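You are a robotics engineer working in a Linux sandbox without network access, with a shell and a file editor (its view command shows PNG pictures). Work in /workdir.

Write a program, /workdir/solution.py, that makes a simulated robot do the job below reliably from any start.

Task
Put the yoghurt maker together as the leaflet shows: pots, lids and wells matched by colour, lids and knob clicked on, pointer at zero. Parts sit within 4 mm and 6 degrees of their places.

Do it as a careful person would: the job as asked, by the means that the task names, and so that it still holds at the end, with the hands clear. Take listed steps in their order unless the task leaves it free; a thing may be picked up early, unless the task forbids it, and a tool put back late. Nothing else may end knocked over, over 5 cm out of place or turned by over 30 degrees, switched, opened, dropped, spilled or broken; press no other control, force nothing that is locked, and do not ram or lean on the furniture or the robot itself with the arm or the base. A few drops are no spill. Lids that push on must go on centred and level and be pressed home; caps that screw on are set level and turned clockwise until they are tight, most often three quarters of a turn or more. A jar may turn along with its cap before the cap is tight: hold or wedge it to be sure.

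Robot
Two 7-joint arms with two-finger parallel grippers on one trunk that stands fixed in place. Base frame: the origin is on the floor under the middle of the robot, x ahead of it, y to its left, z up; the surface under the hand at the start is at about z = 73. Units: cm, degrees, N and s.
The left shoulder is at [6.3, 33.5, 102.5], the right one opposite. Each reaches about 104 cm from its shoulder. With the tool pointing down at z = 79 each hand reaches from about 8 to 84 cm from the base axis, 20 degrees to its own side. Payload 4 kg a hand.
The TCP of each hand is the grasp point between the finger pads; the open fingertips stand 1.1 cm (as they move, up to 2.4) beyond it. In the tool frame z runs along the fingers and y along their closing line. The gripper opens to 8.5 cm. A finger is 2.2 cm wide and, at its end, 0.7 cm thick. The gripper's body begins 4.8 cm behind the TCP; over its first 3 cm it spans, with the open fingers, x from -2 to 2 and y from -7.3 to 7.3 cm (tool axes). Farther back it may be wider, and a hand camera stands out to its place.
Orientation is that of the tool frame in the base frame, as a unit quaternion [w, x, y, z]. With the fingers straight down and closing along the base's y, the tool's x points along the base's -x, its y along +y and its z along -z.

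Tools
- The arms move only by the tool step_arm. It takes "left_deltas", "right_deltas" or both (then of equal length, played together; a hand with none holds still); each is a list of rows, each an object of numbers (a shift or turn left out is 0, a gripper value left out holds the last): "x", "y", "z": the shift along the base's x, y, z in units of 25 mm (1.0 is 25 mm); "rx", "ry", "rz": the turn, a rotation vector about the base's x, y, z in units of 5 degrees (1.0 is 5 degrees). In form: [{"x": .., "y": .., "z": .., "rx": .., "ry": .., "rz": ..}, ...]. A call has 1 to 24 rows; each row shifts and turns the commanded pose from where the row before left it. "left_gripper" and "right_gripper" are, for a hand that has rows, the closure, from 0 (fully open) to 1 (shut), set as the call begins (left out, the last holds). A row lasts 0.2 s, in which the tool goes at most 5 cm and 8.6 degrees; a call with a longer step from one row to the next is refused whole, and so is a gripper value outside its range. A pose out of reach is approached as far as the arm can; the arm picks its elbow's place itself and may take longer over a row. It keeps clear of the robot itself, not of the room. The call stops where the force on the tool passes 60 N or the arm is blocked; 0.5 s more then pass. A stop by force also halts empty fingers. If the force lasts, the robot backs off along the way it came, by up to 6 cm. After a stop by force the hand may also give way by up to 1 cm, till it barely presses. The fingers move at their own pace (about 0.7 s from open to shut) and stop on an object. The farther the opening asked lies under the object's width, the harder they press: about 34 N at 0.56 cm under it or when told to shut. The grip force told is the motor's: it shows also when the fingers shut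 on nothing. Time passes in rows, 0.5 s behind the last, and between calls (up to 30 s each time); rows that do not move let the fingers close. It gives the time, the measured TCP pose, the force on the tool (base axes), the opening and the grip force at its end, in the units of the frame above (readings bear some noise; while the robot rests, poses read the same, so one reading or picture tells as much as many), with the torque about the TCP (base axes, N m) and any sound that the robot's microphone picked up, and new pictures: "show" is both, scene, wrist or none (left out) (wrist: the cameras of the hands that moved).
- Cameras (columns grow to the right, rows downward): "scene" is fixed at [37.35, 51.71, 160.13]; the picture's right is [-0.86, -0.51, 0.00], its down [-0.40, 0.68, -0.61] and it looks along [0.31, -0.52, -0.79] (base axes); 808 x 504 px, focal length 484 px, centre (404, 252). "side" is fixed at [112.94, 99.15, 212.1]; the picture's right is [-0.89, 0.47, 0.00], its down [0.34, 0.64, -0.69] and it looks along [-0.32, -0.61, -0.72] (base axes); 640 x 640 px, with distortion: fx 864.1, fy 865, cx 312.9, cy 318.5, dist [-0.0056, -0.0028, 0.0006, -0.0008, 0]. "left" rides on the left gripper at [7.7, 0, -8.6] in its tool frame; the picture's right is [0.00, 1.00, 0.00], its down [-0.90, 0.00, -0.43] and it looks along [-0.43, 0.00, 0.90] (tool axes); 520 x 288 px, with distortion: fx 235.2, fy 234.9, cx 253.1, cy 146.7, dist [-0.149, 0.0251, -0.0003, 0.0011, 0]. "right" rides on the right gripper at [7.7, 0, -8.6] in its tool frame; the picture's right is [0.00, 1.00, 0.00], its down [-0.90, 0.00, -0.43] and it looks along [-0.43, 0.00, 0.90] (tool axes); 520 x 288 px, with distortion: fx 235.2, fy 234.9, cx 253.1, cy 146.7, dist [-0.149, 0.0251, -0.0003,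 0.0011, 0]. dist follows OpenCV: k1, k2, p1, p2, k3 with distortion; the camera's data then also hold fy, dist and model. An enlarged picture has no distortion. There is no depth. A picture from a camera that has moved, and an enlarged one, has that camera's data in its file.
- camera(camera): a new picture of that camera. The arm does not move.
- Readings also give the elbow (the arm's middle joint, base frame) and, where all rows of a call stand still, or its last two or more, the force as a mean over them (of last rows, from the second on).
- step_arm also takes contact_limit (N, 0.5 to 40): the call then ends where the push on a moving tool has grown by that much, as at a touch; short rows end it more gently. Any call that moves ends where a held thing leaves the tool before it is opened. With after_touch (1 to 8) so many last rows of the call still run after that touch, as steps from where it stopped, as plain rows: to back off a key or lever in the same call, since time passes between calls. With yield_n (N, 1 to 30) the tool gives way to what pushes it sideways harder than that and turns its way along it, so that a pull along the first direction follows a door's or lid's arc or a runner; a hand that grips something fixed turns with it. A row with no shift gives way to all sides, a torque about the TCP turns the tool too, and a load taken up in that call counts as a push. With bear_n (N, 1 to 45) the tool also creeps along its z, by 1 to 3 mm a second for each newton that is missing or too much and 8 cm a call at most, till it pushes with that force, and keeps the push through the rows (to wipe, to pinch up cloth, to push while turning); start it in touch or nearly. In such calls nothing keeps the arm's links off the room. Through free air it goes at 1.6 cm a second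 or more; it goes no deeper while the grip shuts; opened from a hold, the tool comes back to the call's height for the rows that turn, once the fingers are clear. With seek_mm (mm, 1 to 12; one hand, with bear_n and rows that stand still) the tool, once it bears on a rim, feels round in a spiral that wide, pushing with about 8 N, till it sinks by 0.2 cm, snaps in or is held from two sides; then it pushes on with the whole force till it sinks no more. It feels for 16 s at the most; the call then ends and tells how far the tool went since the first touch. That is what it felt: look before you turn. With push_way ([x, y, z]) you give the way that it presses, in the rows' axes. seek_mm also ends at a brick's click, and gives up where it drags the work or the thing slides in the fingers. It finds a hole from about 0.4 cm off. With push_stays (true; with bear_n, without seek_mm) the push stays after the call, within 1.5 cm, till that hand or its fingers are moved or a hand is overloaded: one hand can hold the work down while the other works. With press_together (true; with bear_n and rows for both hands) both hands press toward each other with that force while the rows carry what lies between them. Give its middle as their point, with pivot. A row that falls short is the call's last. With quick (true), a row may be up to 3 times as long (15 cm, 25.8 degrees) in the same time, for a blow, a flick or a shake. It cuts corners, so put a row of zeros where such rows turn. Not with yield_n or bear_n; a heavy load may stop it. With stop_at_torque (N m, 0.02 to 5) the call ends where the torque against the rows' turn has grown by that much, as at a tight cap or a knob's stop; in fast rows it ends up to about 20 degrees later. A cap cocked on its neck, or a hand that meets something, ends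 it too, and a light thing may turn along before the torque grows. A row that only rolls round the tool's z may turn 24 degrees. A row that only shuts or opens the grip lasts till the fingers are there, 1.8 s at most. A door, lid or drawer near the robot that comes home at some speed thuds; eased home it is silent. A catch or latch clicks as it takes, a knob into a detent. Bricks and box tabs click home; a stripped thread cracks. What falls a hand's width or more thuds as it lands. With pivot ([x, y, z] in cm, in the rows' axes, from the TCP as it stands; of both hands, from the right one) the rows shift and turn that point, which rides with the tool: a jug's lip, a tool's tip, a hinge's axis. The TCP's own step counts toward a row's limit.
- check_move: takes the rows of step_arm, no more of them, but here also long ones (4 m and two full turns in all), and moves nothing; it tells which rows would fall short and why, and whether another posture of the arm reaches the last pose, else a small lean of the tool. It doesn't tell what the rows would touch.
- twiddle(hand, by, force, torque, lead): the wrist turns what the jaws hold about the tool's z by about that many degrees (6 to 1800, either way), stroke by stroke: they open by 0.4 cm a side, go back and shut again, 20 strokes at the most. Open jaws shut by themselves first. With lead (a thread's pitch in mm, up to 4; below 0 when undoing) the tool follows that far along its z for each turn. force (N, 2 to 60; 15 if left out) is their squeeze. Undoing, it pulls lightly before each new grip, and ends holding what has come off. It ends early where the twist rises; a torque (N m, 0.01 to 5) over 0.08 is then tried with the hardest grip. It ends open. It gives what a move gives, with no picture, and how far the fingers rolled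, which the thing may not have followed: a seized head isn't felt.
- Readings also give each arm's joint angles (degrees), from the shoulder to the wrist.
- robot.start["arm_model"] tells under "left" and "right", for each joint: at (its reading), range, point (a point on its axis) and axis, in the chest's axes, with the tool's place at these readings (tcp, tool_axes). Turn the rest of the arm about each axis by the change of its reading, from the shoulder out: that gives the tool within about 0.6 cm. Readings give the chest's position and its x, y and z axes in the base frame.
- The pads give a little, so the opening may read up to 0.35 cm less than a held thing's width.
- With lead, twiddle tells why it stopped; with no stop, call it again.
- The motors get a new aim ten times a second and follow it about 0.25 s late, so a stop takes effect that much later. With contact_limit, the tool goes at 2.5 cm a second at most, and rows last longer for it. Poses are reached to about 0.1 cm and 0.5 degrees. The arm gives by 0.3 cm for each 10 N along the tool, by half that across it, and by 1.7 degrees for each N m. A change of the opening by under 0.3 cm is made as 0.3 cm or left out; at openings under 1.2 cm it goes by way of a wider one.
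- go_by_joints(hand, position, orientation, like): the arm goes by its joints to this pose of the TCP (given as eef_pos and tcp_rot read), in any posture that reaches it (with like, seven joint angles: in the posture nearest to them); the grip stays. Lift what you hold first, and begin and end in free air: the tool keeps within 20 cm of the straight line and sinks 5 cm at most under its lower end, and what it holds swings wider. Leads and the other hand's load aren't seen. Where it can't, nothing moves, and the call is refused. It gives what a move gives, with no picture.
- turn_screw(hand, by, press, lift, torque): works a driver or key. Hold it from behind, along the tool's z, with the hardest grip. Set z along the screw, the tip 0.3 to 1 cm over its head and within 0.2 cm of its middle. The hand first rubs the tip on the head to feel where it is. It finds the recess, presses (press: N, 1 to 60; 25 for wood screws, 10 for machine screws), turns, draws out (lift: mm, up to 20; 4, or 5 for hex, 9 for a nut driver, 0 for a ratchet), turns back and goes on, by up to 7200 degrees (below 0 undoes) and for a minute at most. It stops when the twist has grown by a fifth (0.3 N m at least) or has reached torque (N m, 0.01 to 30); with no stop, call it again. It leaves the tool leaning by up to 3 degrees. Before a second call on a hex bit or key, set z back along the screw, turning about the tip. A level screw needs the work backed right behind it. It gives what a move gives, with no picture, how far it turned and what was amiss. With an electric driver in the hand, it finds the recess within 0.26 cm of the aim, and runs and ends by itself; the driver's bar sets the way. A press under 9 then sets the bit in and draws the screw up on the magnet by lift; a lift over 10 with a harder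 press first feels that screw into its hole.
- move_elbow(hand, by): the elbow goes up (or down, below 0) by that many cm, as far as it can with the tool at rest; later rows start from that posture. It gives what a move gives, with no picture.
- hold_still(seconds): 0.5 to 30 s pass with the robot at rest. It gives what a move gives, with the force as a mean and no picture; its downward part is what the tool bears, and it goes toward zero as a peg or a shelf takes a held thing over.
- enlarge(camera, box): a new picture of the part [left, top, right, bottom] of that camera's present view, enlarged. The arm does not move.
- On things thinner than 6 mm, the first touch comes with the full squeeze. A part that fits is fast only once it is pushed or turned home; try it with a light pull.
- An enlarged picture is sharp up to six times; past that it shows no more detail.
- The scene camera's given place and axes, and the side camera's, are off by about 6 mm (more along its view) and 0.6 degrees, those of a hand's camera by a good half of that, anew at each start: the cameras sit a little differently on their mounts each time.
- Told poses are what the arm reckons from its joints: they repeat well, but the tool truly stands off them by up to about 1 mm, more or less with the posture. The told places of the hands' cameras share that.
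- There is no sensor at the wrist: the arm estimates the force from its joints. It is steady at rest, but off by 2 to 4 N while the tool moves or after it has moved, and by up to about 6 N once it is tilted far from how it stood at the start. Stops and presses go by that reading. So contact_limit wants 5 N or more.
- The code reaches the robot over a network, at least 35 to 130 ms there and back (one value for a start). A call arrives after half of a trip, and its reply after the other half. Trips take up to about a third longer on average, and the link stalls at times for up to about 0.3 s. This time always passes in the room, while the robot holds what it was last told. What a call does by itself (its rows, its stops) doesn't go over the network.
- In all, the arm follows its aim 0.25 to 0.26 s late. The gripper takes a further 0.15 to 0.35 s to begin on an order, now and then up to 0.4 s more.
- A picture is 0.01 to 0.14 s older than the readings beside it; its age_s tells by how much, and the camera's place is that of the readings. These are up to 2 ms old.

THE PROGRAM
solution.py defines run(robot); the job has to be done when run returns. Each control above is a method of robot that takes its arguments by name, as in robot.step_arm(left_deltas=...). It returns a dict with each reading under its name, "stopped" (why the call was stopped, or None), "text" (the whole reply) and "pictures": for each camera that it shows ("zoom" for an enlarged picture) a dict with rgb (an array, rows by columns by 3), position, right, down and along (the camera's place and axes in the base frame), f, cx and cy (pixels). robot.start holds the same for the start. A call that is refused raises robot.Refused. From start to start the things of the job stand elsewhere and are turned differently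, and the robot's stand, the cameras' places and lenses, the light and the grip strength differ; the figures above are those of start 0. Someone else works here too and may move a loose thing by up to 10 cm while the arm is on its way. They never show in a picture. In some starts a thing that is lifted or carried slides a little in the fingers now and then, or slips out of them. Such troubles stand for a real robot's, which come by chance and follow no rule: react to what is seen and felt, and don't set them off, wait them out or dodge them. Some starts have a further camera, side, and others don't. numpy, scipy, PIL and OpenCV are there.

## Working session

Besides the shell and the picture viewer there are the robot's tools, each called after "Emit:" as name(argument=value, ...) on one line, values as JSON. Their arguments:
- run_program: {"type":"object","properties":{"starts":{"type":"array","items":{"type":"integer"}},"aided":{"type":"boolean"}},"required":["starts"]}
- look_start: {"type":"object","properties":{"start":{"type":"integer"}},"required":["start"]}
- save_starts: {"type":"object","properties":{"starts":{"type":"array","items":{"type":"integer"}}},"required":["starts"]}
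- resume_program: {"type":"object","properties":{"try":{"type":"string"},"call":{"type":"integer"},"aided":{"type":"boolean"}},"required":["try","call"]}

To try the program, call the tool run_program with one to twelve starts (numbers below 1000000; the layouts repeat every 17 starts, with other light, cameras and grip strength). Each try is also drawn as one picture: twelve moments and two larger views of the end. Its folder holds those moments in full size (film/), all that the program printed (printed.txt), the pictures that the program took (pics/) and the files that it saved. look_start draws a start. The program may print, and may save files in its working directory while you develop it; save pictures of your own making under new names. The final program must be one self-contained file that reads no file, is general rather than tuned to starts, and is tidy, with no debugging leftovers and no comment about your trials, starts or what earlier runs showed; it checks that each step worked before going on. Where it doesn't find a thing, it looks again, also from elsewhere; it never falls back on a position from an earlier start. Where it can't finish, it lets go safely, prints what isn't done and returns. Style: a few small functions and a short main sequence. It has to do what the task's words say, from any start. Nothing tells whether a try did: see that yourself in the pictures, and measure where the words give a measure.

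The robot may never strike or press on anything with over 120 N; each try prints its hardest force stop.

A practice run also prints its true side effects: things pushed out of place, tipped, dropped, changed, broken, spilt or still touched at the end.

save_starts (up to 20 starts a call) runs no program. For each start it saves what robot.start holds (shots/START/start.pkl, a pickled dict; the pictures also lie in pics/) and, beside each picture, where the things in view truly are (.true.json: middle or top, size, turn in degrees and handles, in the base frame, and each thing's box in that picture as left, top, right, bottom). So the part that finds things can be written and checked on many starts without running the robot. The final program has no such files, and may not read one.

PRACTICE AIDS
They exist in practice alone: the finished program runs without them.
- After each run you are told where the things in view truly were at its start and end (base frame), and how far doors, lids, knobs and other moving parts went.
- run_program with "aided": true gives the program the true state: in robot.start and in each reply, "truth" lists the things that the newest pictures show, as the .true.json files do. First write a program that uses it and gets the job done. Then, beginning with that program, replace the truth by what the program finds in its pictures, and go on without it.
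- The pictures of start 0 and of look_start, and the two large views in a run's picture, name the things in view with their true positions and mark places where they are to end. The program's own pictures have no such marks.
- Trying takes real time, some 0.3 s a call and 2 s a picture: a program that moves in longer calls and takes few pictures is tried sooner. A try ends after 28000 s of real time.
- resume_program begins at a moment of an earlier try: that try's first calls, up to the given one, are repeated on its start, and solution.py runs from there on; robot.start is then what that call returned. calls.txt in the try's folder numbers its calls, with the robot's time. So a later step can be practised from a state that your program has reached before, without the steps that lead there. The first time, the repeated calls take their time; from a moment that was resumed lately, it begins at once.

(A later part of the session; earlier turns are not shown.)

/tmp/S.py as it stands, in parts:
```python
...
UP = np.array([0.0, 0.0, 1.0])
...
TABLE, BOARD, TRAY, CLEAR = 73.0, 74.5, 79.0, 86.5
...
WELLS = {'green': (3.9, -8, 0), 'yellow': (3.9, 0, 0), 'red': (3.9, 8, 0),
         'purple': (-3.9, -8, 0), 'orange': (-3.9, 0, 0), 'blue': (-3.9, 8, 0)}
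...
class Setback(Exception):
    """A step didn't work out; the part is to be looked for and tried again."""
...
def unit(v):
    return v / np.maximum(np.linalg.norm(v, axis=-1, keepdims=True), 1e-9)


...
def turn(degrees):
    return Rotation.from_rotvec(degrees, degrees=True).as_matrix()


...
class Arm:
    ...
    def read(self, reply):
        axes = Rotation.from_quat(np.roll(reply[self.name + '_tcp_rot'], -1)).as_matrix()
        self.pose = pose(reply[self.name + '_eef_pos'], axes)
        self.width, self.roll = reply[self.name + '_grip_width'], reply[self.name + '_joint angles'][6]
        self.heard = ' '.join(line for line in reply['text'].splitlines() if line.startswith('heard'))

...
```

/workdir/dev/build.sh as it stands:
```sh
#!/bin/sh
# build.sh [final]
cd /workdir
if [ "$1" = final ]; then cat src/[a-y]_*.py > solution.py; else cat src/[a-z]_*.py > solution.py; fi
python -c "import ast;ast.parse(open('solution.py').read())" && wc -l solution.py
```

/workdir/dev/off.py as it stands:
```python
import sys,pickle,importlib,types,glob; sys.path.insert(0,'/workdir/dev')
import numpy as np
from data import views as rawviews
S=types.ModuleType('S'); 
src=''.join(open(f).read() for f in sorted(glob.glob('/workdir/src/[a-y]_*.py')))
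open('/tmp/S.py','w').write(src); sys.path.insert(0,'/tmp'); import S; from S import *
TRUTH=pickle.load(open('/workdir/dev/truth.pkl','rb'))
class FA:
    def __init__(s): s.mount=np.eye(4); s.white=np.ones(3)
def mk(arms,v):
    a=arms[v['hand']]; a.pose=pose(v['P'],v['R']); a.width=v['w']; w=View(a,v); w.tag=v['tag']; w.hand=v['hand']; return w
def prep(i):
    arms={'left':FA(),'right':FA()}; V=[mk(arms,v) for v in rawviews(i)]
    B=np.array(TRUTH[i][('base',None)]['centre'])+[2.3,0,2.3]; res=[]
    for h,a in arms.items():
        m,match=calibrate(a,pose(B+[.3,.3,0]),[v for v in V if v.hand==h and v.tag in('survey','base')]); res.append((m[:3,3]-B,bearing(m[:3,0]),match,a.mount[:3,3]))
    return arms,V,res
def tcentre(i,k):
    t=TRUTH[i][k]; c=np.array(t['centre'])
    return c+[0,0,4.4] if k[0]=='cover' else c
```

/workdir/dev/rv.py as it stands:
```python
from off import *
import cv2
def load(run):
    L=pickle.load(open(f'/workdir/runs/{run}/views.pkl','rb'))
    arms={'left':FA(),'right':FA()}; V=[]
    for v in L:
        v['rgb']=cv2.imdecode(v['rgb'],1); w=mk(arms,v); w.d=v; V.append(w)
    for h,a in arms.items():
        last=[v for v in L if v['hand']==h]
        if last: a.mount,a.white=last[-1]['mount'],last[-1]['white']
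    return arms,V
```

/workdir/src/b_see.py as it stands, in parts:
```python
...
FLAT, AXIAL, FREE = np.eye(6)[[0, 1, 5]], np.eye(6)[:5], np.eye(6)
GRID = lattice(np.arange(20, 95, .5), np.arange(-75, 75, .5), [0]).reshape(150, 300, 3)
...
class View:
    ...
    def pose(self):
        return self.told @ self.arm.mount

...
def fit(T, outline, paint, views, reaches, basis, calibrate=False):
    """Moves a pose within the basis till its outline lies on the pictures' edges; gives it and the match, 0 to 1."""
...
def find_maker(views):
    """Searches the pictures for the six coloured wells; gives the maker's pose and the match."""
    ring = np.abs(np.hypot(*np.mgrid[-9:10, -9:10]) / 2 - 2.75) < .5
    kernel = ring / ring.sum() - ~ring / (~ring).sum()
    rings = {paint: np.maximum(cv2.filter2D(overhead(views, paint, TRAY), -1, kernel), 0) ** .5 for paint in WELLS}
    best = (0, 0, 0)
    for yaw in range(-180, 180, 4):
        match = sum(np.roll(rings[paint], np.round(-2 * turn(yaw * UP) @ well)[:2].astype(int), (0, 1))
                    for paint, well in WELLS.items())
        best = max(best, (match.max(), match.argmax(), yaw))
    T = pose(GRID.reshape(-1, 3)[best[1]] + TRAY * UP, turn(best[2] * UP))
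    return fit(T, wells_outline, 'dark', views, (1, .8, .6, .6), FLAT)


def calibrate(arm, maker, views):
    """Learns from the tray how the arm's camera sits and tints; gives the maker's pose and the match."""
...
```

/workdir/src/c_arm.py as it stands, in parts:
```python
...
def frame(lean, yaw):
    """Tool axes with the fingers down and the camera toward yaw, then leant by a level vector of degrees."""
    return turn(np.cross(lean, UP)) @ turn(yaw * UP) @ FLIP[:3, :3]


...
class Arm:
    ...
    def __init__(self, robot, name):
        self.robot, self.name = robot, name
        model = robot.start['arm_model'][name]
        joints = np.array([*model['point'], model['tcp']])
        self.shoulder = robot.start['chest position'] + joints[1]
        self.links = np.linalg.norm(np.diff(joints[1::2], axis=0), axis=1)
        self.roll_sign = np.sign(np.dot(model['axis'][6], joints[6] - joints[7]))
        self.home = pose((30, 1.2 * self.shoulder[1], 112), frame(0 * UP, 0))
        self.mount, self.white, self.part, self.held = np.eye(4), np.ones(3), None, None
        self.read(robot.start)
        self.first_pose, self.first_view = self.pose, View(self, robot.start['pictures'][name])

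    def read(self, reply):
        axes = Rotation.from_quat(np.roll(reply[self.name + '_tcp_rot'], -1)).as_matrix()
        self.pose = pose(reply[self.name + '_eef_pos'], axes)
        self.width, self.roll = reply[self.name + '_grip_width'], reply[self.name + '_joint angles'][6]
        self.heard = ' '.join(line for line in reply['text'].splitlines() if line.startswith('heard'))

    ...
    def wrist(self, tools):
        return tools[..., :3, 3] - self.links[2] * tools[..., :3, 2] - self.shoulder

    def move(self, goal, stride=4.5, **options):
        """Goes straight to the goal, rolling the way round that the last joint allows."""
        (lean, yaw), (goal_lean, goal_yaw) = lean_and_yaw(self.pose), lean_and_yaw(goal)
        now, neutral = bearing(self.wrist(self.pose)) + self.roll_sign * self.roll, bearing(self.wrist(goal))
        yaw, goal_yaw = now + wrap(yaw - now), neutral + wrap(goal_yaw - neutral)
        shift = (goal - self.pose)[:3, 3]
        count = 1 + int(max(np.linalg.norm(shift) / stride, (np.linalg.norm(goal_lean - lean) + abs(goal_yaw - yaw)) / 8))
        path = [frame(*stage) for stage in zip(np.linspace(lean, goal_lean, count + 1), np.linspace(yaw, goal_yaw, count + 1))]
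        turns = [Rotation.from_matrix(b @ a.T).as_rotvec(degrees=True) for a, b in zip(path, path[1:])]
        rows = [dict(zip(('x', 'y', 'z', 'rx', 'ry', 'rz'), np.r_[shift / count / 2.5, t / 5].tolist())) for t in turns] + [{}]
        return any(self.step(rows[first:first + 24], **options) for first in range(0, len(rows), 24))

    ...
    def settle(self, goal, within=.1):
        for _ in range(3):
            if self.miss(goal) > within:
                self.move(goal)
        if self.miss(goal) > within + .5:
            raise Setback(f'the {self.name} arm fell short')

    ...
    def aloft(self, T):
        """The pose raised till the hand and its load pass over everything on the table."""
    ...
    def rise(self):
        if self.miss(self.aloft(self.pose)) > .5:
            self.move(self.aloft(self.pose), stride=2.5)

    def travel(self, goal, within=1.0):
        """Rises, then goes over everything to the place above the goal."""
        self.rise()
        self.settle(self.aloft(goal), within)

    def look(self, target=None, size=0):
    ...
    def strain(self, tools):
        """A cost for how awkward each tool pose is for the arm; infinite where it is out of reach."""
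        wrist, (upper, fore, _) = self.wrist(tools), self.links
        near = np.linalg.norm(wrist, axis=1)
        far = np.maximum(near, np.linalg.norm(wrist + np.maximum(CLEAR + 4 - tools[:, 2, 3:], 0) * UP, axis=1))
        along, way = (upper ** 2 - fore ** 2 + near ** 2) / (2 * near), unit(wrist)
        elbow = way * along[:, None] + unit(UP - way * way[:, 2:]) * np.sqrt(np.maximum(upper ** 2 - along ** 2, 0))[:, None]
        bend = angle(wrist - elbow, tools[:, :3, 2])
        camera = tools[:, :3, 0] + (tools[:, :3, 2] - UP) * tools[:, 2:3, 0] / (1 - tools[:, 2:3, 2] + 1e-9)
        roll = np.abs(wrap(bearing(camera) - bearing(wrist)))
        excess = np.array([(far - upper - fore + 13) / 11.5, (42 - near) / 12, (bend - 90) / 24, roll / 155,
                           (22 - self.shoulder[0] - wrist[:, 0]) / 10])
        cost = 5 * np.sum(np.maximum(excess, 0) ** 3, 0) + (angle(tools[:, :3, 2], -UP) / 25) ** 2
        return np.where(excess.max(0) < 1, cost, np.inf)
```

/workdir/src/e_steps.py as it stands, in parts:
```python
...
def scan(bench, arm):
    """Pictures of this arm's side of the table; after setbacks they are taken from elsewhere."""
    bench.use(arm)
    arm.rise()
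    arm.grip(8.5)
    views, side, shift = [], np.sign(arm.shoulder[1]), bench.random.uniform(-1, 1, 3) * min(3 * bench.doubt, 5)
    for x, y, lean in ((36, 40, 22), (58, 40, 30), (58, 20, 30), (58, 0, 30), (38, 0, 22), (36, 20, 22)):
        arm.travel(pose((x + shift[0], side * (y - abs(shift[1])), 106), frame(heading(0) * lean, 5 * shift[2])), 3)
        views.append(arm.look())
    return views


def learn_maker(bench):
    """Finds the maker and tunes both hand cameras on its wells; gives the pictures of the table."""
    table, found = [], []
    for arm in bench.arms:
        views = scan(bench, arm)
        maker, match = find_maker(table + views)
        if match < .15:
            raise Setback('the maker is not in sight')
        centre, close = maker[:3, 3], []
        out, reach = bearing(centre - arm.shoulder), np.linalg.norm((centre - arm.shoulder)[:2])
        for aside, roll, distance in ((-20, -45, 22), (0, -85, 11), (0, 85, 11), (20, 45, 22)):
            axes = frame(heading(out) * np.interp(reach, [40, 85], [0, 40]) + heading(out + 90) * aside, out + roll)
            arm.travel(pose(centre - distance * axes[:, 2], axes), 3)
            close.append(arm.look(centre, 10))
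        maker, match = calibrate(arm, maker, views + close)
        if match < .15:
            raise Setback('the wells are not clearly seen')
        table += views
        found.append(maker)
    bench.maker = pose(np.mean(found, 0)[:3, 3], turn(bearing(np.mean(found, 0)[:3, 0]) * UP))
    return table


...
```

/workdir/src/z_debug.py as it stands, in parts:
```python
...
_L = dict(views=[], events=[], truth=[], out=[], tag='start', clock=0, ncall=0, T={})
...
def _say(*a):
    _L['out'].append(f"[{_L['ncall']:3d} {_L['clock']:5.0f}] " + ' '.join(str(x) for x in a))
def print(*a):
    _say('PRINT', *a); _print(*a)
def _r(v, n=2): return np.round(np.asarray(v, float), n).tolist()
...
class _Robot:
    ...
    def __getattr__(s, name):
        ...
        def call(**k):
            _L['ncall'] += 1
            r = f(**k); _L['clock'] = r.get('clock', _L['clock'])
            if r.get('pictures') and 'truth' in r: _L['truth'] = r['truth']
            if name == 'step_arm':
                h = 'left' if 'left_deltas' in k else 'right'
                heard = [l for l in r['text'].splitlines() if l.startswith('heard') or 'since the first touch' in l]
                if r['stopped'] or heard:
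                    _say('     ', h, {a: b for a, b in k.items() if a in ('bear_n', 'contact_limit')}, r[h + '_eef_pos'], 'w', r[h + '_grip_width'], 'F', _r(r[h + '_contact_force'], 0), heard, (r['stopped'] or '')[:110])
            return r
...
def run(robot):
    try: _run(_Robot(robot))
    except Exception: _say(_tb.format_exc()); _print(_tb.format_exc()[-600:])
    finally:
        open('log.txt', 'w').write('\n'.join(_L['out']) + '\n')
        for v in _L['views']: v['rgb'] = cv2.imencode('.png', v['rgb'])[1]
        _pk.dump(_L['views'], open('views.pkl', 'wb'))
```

```bash
cd /workdir; cat runs/013_start3/log.txt | cut -c1-1200
```

```text
{'at': [8.92, 17.7, -25.1, 82.0, 7.47, 81.96, 145.95], 'range': [[-175.0, 175.0], [-126.0, 126.0], [-175.0, 175.0], [2.0, 145.0], [-175.0, 175.0], [-117.0, 117.0], [-175.0, 175.0]], 'point': [[6.0, 33.0, -12.84], [6.08, 33.53, 0.0], [12.5, 33.17, 20.04], [18.47, 31.65, 40.17], [35.24, 19.57, 37.33], [43.92, 13.69, 35.85], [43.91, 13.67, 19.1]], 'axis': [[0.0, 0.0, -1.0], [0.1551, 0.9879, 0.0], [0.3003, -0.0471, 0.9527], [0.5396, 0.832, -0.1289], [0.8207, -0.554, -0.14], [0.5595, 0.8289, -0.0002], [-0.0002, -0.0001, -1.0]], 'slides': [False, False, False, False, False, False, False], 'tcp': [43.9, 13.67, 4.9], 'tool_axes': [[-1.0, -0.0005, 0.0002], [-0.0005, 1.0, -0.0001], [-0.0002, -0.0001, -1.0]]}
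left home t 6 pos [ 30.  40. 112.] swivel 0 elbow [-0.41, 31.79, 144.09] J [-15.4, -8.8, 1.4, 100.9, 0.0, 87.7, 16.6] None
right home t 11 pos [ 30. -40. 112.] swivel 21 elbow [3.81, -22.6, 143.21] J [-82.1, -14.0, -47.9, 99.9, -10.2, 89.4, 34.9] None
left scan t 12 pos [ 36.  40. 106.] swivel 2 elbow [-4.3, 30.78, 143.2] J [-14.9, -14.5, 4.5, 120.0, -7.3, 54.2, 22.6] None
left scan t 14 pos [ 58.  40. 106.] swivel 0 elbow [13.51, 34.89, 143.8] J [-10.2, 10.6, 0.9, 100.2, -8.9, 39.9, 16.2] None
left scan t 16 pos [ 58.  20. 106.] swivel 1 elbow [14.99, 30.5, 143.49] J [18.9, 12.8, -0.8, 97.0, 14.9, 42.7, -28.2] None
left scan t 18 pos [ 58.   0. 106.] swivel 2 elbow [20.39, 21.2, 140.21] J [41.1, 26.3, -1.3, 77.3, 24.6, 55.8, -52.0] None
left scan t 20 pos [ 38.   0. 106.] swivel 2 elbow [11.48, 26.5, 143.69] J [53.3, 11.8, -5.9, 95.1, 22.5, 62.9, -67.6] None
left scan t 21 pos [ 36.  20. 106.] swivel 1 elbow [0.53, 38.3, 143.91] J [39.8, -10.5, 3.9, 117.4, 16.1, 55.9, -43.0] None
left ELBOW t 22 pos [ 36.  20. 106.] swivel 1 elbow [0.53, 38.3, 143.91] J [39.9, -10.4, 3.8, 117.4, 16.2, 56.0, -43.1] None
clock: 22.3
left_eef_pos: [35.95, 19.92, 106.02]
left_tcp_rot: [0.0, 0.982, 0.001, 0.191]
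left_contact_force: [0.1, -2.4, -0.7]
left_ft_torque: [0.27, -0.42, 0.32]
left_grip_width: 8.51
left_gripper_f
left scan t 24 pos [ 36.  40. 106.] swivel 25 elbow [-6.21, 42.9, 141.5] J [36.6, -22.4, 37.9, 121.1, 15.6, 55.3, -4.7] None
left scan t 26 pos [ 58.  40. 106.] swivel -15 elbow [15.51, 28.2, 143.21] J [31.3, 13.9, 52.6, 100.9, -28.2, 44.7, 33.5] None
left scan t 28 pos [ 58.  20. 106.] swivel -19 elbow [12.71, 21.71, 142.49] J [63.1, 17.4, 57.3, 98.3, -13.2, 42.8, -3.7] None
left scan t 30 pos [ 58.   0. 106.] swivel -32 elbow [13.31, 10.9, 137.5] J [73.7, 32.9, 55.4, 79.0, -15.5, 53.5, -23.4] None
left scan t 32 pos [ 38.   0. 106.] swivel -24 elbow [2.5, 19.2, 142.1] J [108.1, 19.0, 67.6, 96.3, -2.8, 59.9, -43.1] None
left scan t 34 pos [ 36.  20. 106.] swivel 30 elbow [11.8, 47.99, 141.41] J [108.4, -23.2, 50.3, 118.6, 39.3, 68.7, -70.9] None
left ELBOW t 36 pos [ 36.  20. 106.] swivel 2 elbow [0.99, 38.68, 143.89] J [44.9, -10.5, 8.0, 117.5, 17.6, 56.3, -44.5] None
clock: 36.5
left_eef_pos: [36.01, 19.95, 105.92]
left_tcp_rot: [-0.002, 0.982, 0.0, 0.191]
left_contact_force: [0.8, 0.9, -0.3]
left_ft_torque: [-0.28, -0.16, -0.03]
left_grip_width: 8.51
left_gripper
left roll t 40 pos [ 50.  15. 100.] swivel -5 elbow [21.7, 24.81, 140.62] J [29.4, 24.7, 11.1, 83.4, -4.8, 72.4, 72.2] None
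left ELBOW t 41 pos [ 50.  15. 100.] swivel -5 elbow [21.69, 24.78, 140.71] J [29.4, 24.7, 11.1, 83.5, -4.8, 72.4, 72.1] None
left roll t 47 pos [ 50.  15. 100.] swivel -28 elbow [19.28, 15.8, 138.51] J [54.5, 30.4, 52.2, 84.8, -24.1, 76.5, -90.5] None
left ELBOW t 48 pos [ 50.  15. 100.] swivel -17 elbow [20.1, 19.89, 139.9] J [44.8, 26.7, 35.1, 84.3, -15.4, 73.9, -98.2] None
left roll t 51 pos [ 50.  15. 100.] swivel -6 elbow [21.59, 24.18, 140.59] J [31.1, 24.9, 13.5, 83.5, -5.5, 72.2, -17.0] None
left ELBOW t 52 pos [ 50.  15. 100.] swivel -6 elbow [21.59, 24.18, 140.59] J [31.2, 24.9, 13.5, 83.5, -5.5, 72.2, -17.1] None
left home t 54 pos [ 30.  40. 112.] swivel 8 elbow [-1.0, 35.4, 143.9] J [14.3, -10.5, 25.1, 101.5, 4.2, 88.3, 10.3] None
right scan t 56 pos [ 36. -40. 106.] swivel 24 elbow [2.0, -19.22, 142.01] J [-76.3, -19.4, -36.8, 119.1, -28.8, 61.9, 50.4] None
right scan t 58 pos [ 58. -40. 106.] swivel -17 elbow [12.81, -42.91, 142.79] J [-51.7, 17.3, -52.6, 98.9, 17.9, 40.9, -6.7] None
right scan t 60 pos [ 58. -20. 106.] swivel -15 elbow [17.6, -36.51, 142.78] J [-13.5, 17.3, -42.8, 96.5, 33.5, 46.8, -43.3] None
right scan t 62 pos [ 58.   0. 106.] swivel -23 elbow [26.61, -26.43, 138.61] J [19.5, 31.5, -38.7, 75.8, 46.9, 64.9, -66.2] None
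right scan t 64 pos [ 38.  -0. 106.] swivel -16 elbow [17.0, -29.01, 142.9] J [23.6, 16.7, -45.5, 94.0, 35.2, 68.5, -78.2] None
right scan t 66 pos [ 36. -20. 106.] swivel 8 elbow [-2.1, -33.91, 143.8] J [2.2, -10.7, -25.9, 116.2, 6.7, 54.5, -31.5] None
right ELBOW t 66 pos [ 36. -20. 106.] swivel 8 elbow [-1.99, -33.89, 143.8] J [2.2, -10.7, -26.0, 116.2, 6.9, 54.6, -31.6] None
clock: 66.5
left_eef_pos: [29.97, 40.14, 111.93]
left_tcp_rot: [0.002, 1.0, -0.001, -0.002]
left_contact_force: [1.4, 0.7, 1.1]
left_ft_torque: [-0.12, 0.33, 0.22]
left_grip_width: 8.51
left_gripper_f
right scan t 68 pos [ 36. -40. 106.] swivel -6 elbow [-5.11, -33.2, 143.1] J [-1.6, -15.5, 14.4, 120.5, -2.9, 53.5, 17.4] None
right scan t 70 pos [ 58. -40. 106.] swivel 3 elbow [13.8, -33.51, 143.81] J [0.5, 10.5, 13.5, 100.5, -12.6, 40.3, 19.5] None
right scan t 72 pos [ 58. -20. 106.] swivel 2 elbow [14.4, -29.19, 143.49] J [27.9, 12.5, 10.6, 97.4, 9.9, 42.1, -23.9] None
right scan t 74 pos [ 58.   0. 106.] swivel 4 elbow [18.99, -19.5, 140.21] J [47.8, 26.2, 9.3, 77.5, 18.2, 54.5, -47.7] None
right scan t 76 pos [ 38.  -0. 106.] swivel -0 elbow [10.52, -25.61, 143.69] J [62.4, 11.7, 5.1, 95.1, 20.2, 62.5, -65.2] None
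right scan t 77 pos [ 36. -20. 106.] swivel -6 elbow [1.68, -40.02, 143.7] J [54.7, -11.5, 16.0, 117.9, 19.8, 56.9, -47.0] None
right ELBOW t 78 pos [ 36. -20. 106.] swivel -6 elbow [1.79, -39.9, 143.8] J [54.7, -11.4, 15.9, 117.8, 19.8, 57.0, -47.1] None
clock: 78.2
left_eef_pos: [29.97, 40.16, 111.93]
left_tcp_rot: [0.002, 1.0, -0.001, -0.002]
left_contact_force: [1.3, 1.6, -2.6]
left_ft_torque: [-0.33, 0.09, 0.09]
left_grip_width: 8.51
left_gripper_
right roll t 82 pos [ 50. -15. 100.] swivel 15 elbow [20.4, -20.49, 140.0] J [42.8, 26.4, 32.1, 84.2, -14.3, 73.5, -99.3] None
right ELBOW t 83 pos [ 50. -15. 100.] swivel 8 elbow [21.2, -23.4, 140.5] J [34.2, 25.0, 18.5, 83.9, -8.1, 72.4, -104.8] None
right roll t 89 pos [ 50. -15. 100.] swivel -12 elbow [24.48, -30.79, 140.21] J [8.5, 26.6, -21.4, 82.7, 10.0, 72.8, 59.0] None
right ELBOW t 90 pos [ 50. -15. 100.] swivel -1 elbow [22.48, -26.91, 140.7] J [21.9, 24.8, -0.6, 83.3, 0.5, 72.0, 67.2] None
right roll t 94 pos [ 50. -15. 100.] swivel 9 elbow [21.22, -23.11, 140.41] J [34.8, 25.2, 19.7, 83.6, -9.0, 72.6, -14.0] None
right ELBOW t 94 pos [ 50. -15. 100.] swivel 9 elbow [21.19, -23.08, 140.5] J [34.8, 25.2, 19.7, 83.6, -8.9, 72.7, -14.0] None
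right home t 97 pos [ 30. -40. 112.] swivel -10 elbow [-1.3, -36.4, 143.81] J [20.9, -11.4, 29.5, 101.7, 5.8, 88.2, 7.6] None
```

```bash
cd /workdir; python - <<'EOF'
import re
p='src/b_see.py'; s=open(p).read()
s=s.replace("""    T = pose(GRID.reshape(-1, 3)[best[1]] + TRAY * UP, turn(best[2] * UP))
    return fit(T, wells_outline, 'dark', views, (1, .8, .6, .6), FLAT)
""","""    T = pose(GRID.reshape(-1, 3)[best[1]] + TRAY * UP, turn(best[2] * UP))
    return fit(T, wells_outline, 'dark', views, (1, .8, .6, .6), FLAT)[0], best[0] / len(WELLS)
""")
open(p,'w').write(s)
EOF
cat > /tmp/a.py <<'EOF'
import sys; sys.path.insert(0,'/workdir/dev')
from rv import *
for i in range(17):
    arms={'left':FA(),'right':FA()}; V=[mk(arms,v) for v in rawviews(i)]
    B=np.array(TRUTH[i][('base',None)]['centre'])+[2.3,0,2.3]
    o=[]
    for h in arms:
        vs=[v for v in V if v.hand==h and v.tag=='survey']
        T,m=find_maker(vs); T2,m2=calibrate(arms[h],T,[v for v in V if v.hand==h and v.tag in('survey','base')])
        T3,m3=fit(pose([6,13,0])@T,wells_outline,'dark',[v for v in V if v.hand==h and v.tag in('survey','base')],(1,.8,.6,.4,.3,.2,.2,.2),FLAT)
        o.append(f"{h} {(T[:3,3]-B).round(1)[:2]} ring {m:.2f} cal {m2:.2f} wrong {m3:.2f}")
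    print(i,*o)
EOF
OMP_NUM_THREADS=1 python /tmp/a.py
```

```text
0 left [-0.9  0.2] ring 0.44 cal 0.18 wrong 0.01 right [0.4 0.4] ring 0.40 cal 0.19 wrong 0.01
1 left [-0.2 -0. ] ring 0.46 cal 0.17 wrong 0.01 right [ 0.6 -1.1] ring 0.37 cal 0.20 wrong 0.01
2 left [-0.3 -0.4] ring 0.52 cal 0.21 wrong 0.01 right [0.1 0.5] ring 0.45 cal 0.16 wrong 0.01
3 left [-0.4  0.4] ring 0.39 cal 0.14 wrong 0.01 right [ 0.1 -0. ] ring 0.47 cal 0.24 wrong 0.01
4 left [0.3 0.1] ring 0.43 cal 0.16 wrong 0.01 right [-0.3  1.2] ring 0.50 cal 0.20 wrong 0.01
5 left [ 0.2 -0.2] ring 0.44 cal 0.18 wrong 0.01 right [-0.1  0. ] ring 0.42 cal 0.23 wrong 0.01
6 left [0.3 0.2] ring 0.47 cal 0.18 wrong 0.01 right [-0.2 -0.4] ring 0.48 cal 0.22 wrong 0.01
7 left [0.3 0.3] ring 0.41 cal 0.15 wrong 0.01 right [ 0.4 -0.8] ring 0.31 cal 0.15 wrong 0.01
8 left [ 0.3 -0.5] ring 0.39 cal 0.15 wrong 0.01 right [-0.1  0.4] ring 0.46 cal 0.23 wrong 0.02
9 left [0.4 0.6] ring 0.46 cal 0.17 wrong 0.01 right [ 0.2 -0.2] ring 0.43 cal 0.14 wrong 0.01
10 left [-0.5 -0. ] ring 0.50 cal 0.21 wrong 0.01 right [0.2 0. ] ring 0.47 cal 0.19 wrong 0.01
11 left [0.6 1. ] ring 0.37 cal 0.13 wrong 0.01 right [-0.3 -0.3] ring 0.42 cal 0.15 wrong 0.01
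12 left [0.4 0.3] ring 0.42 cal 0.15 wrong 0.01 right [-0.2  0.3] ring 0.44 cal 0.20 wrong 0.01
13 left [0.1 0.3] ring 0.48 cal 0.18 wrong 0.01 right [-0.1 -0.5] ring 0.43 cal 0.22 wrong 0.02
14 left [ 0.2 -0.5] ring 0.40 cal 0.16 wrong 0.01 right [-0.4 -0.5] ring 0.38 cal 0.21 wrong 0.02
15 left [ 0.3 -0.9] ring 0.44 cal 0.16 wrong 0.01 right [ 0.1 -0.4] ring 0.41 cal 0.16 wrong 0.01
16 left [-0.  -0.1] ring 0.44 cal 0.16 wrong 0.01 right [0.  0.5] ring 0.51 cal 0.20 wrong 0.01
```

```bash
cd /workdir; python - <<'EOF'
def sub(p,a,b,n=1):
    s=open(p).read(); assert a in s,(p,a); open(p,'w').write(s.replace(a,b))
sub('src/c_arm.py',"self.home = pose((30, 1.2 * self.shoulder[1], 112), frame(0 * UP, 0))","self.home = pose((45, 1.25 * self.shoulder[1], 103), frame(0 * UP, 0))")
sub('src/c_arm.py',"self.width, self.roll = reply[self.name + '_grip_width'], reply[self.name + '_joint angles'][6]","self.width, self.joints = reply[self.name + '_grip_width'], reply[self.name + '_joint angles']")
sub('src/c_arm.py',"self.roll_sign * self.roll,","self.roll_sign * self.joints[6],")
sub('src/c_arm.py','''        """Rises, then goes over everything to the place above the goal."""
        self.rise()
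        self.settle(self.aloft(goal), within)
''','''        """Rises, then goes over everything to the place above the goal, and brings a sagging elbow up again."""
        self.rise()
        self.settle(self.aloft(goal), within)
        if abs(self.joints[2]) > 30:
            self.read(self.robot.move_elbow(hand=self.name, by=20))
''')
sub('src/c_arm.py',"""(bend - 90) / 24, roll / 155,
                           (22 - self.shoulder[0] - wrist[:, 0]) / 10])""","""(bend - 90) / 24, (30 - bend) / 30,
                           roll / 155, (22 - self.shoulder[0] - wrist[:, 0]) / 10,
                           (10 - np.sum(elbow * unit(wrist * [1, 1, 0]), 1)) / 10])""")
sub('src/e_steps.py',"((36, 40, 22), (58, 40, 30), (58, 20, 30), (58, 0, 30), (38, 0, 22), (36, 20, 22))","((46, 40, 0), (61, 40, 25), (61, 20, 25), (61, 0, 25), (46, 0, 10), (46, 20, 0))")
sub('src/e_steps.py',"arm.travel(pose((x + shift[0], side * (y - abs(shift[1])), 106)","arm.travel(pose((x + abs(shift[0]), side * (y - abs(shift[1])), 104)")
sub('src/e_steps.py',"""        if match < .15:
            raise Setback('the maker is not""","""        if match < .2:
            raise Setback('the maker is not""")
sub('src/e_steps.py',"""        if match < .15:
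            raise Setback('the wells""","""        if match < .06:
            raise Setback('the wells""")
sub('src/z_debug.py',"""                if r['stopped'] or heard:""","""                _L.setdefault('moves', []).append(f"{_L['ncall']} {_L['clock']:.0f} {_L['tag']} {h} {r[h + '_eef_pos']} J {r[h + '_joint angles']} n {len(k[h + '_deltas'])}")
                if r['stopped'] or heard:""")
sub('src/z_debug.py',"""        for v in _L['views']: v['rgb']""","""        open('moves.txt', 'w').write('\\n'.join(_L.get('moves', [])) + '\\n')
        for v in _L['views']: v['rgb']""")
sub('src/z_debug.py',"""            if name == 'step_arm':""","""            if name in ('move_elbow', 'go_by_joints'): _say('      ', name, k['hand'], _r(r[k['hand'] + '_joint angles'], 0))
            if name == 'step_arm':""")
EOF
dev/build.sh
```

```text
1011 solution.py
```

Emit:
run_program(starts=[3], aided=true)

```text
start 3: the program ran to its end; ended at 1472 s after 920 calls; force stops 0; side effects: none; picture: runs/014_start3/film.png
truly, at the start (base frame, cm): yoghurt pot middle [60.5, -23.0, 77.9], turned -90.0 degrees; yoghurt pot middle [50.6, -35.6, 77.9], turned 93.0 degrees; yoghurt pot middle [60.5, -14.5, 77.9], turned -90.0 degrees; yoghurt pot middle [51.5, -14.5, 77.9], turned -90.0 degrees; yoghurt pot middle [51.5, -23.0, 77.9], turned -90.0 degrees; yoghurt pot middle [60.7, -34.8, 77.9], turned -143.0 degrees; clear cover middle [54.3, 48.3, 79.7], turned 106.0 degrees; pot lid middle [44.4, 24.7, 75.2], turned -90.0 degrees; pot lid middle [39.5, -13.7, 75.2], turned 50.0 degrees; pot lid middle [36.9, -23.8, 75.2], turned 33.0 degrees; pot lid middle [53.3, 24.7, 75.2], turned -90.0 degrees; pot lid middle [62.2, 24.7, 75.2], turned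 -90.0 degrees; pot lid middle [39.1, -33.4, 75.2], turned -46.0 degrees; timer knob middle [34.5, 10.4, 75.4], turned -87.0 degrees; yoghurt maker base middle [51.1, 5.5, 76.7], turned -90.0 degrees; yoghurt maker board middle [50.0, 5.5, 73.7], turned -90.0 degrees
truly, at the end (base frame, cm): yoghurt pot middle [57.3, 13.5, 80.5], turned -45.0 degrees; yoghurt pot middle [57.4, 5.6, 80.5], turned -161.0 degrees; yoghurt pot middle [57.3, -2.5, 80.5], turned -112.0 degrees; yoghurt pot middle [49.7, 13.5, 80.5], turned -71.0 degrees; yoghurt pot middle [49.7, 5.5, 80.5], turned -89.0 degrees; yoghurt pot middle [49.7, -2.4, 80.5], turned -103.0 degrees; clear cover middle [54.3, 48.3, 79.7], turned 106.0 degrees; pot lid middle [57.3, 13.5, 83.5], turned -106.0 degrees; pot lid middle [57.4, 5.6, 83.5], turned 56.0 degrees; pot lid middle [57.3, -2.5, 83.5], turned 41.0 degrees; pot lid middle [49.7, 13.5, 83.5], turned 162.0 degrees; pot lid middle [49.7, 5.5, 83.5], turned 179.0 degrees; pot lid middle [49.7, -2.4, 83.5], turned -8.0 degrees; timer knob middle [41.9, -2.0, 78.1], turned -91.0 degrees
knob: the hand finds no room to put it; looking again
knob: the fingers find no room around it; looking again
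knob: the hand finds no room to put it; looking again
cover: it is not where it was; looking again
cover: it is not where it was; looking again
cover: it has moved; looking again
cover: it is not in sight; looking again
cover: it is not in sight; looking again
cover: it is not where it was; looking again
cover: it is not where it was; looking again
cover: it is not in sight; looking again
cover: it is not in sight; looking again
cover: it is not in sight; looking again
cover: it is not in sight; looking again
cover: it is not in sight; looking again
Not done: cover
```

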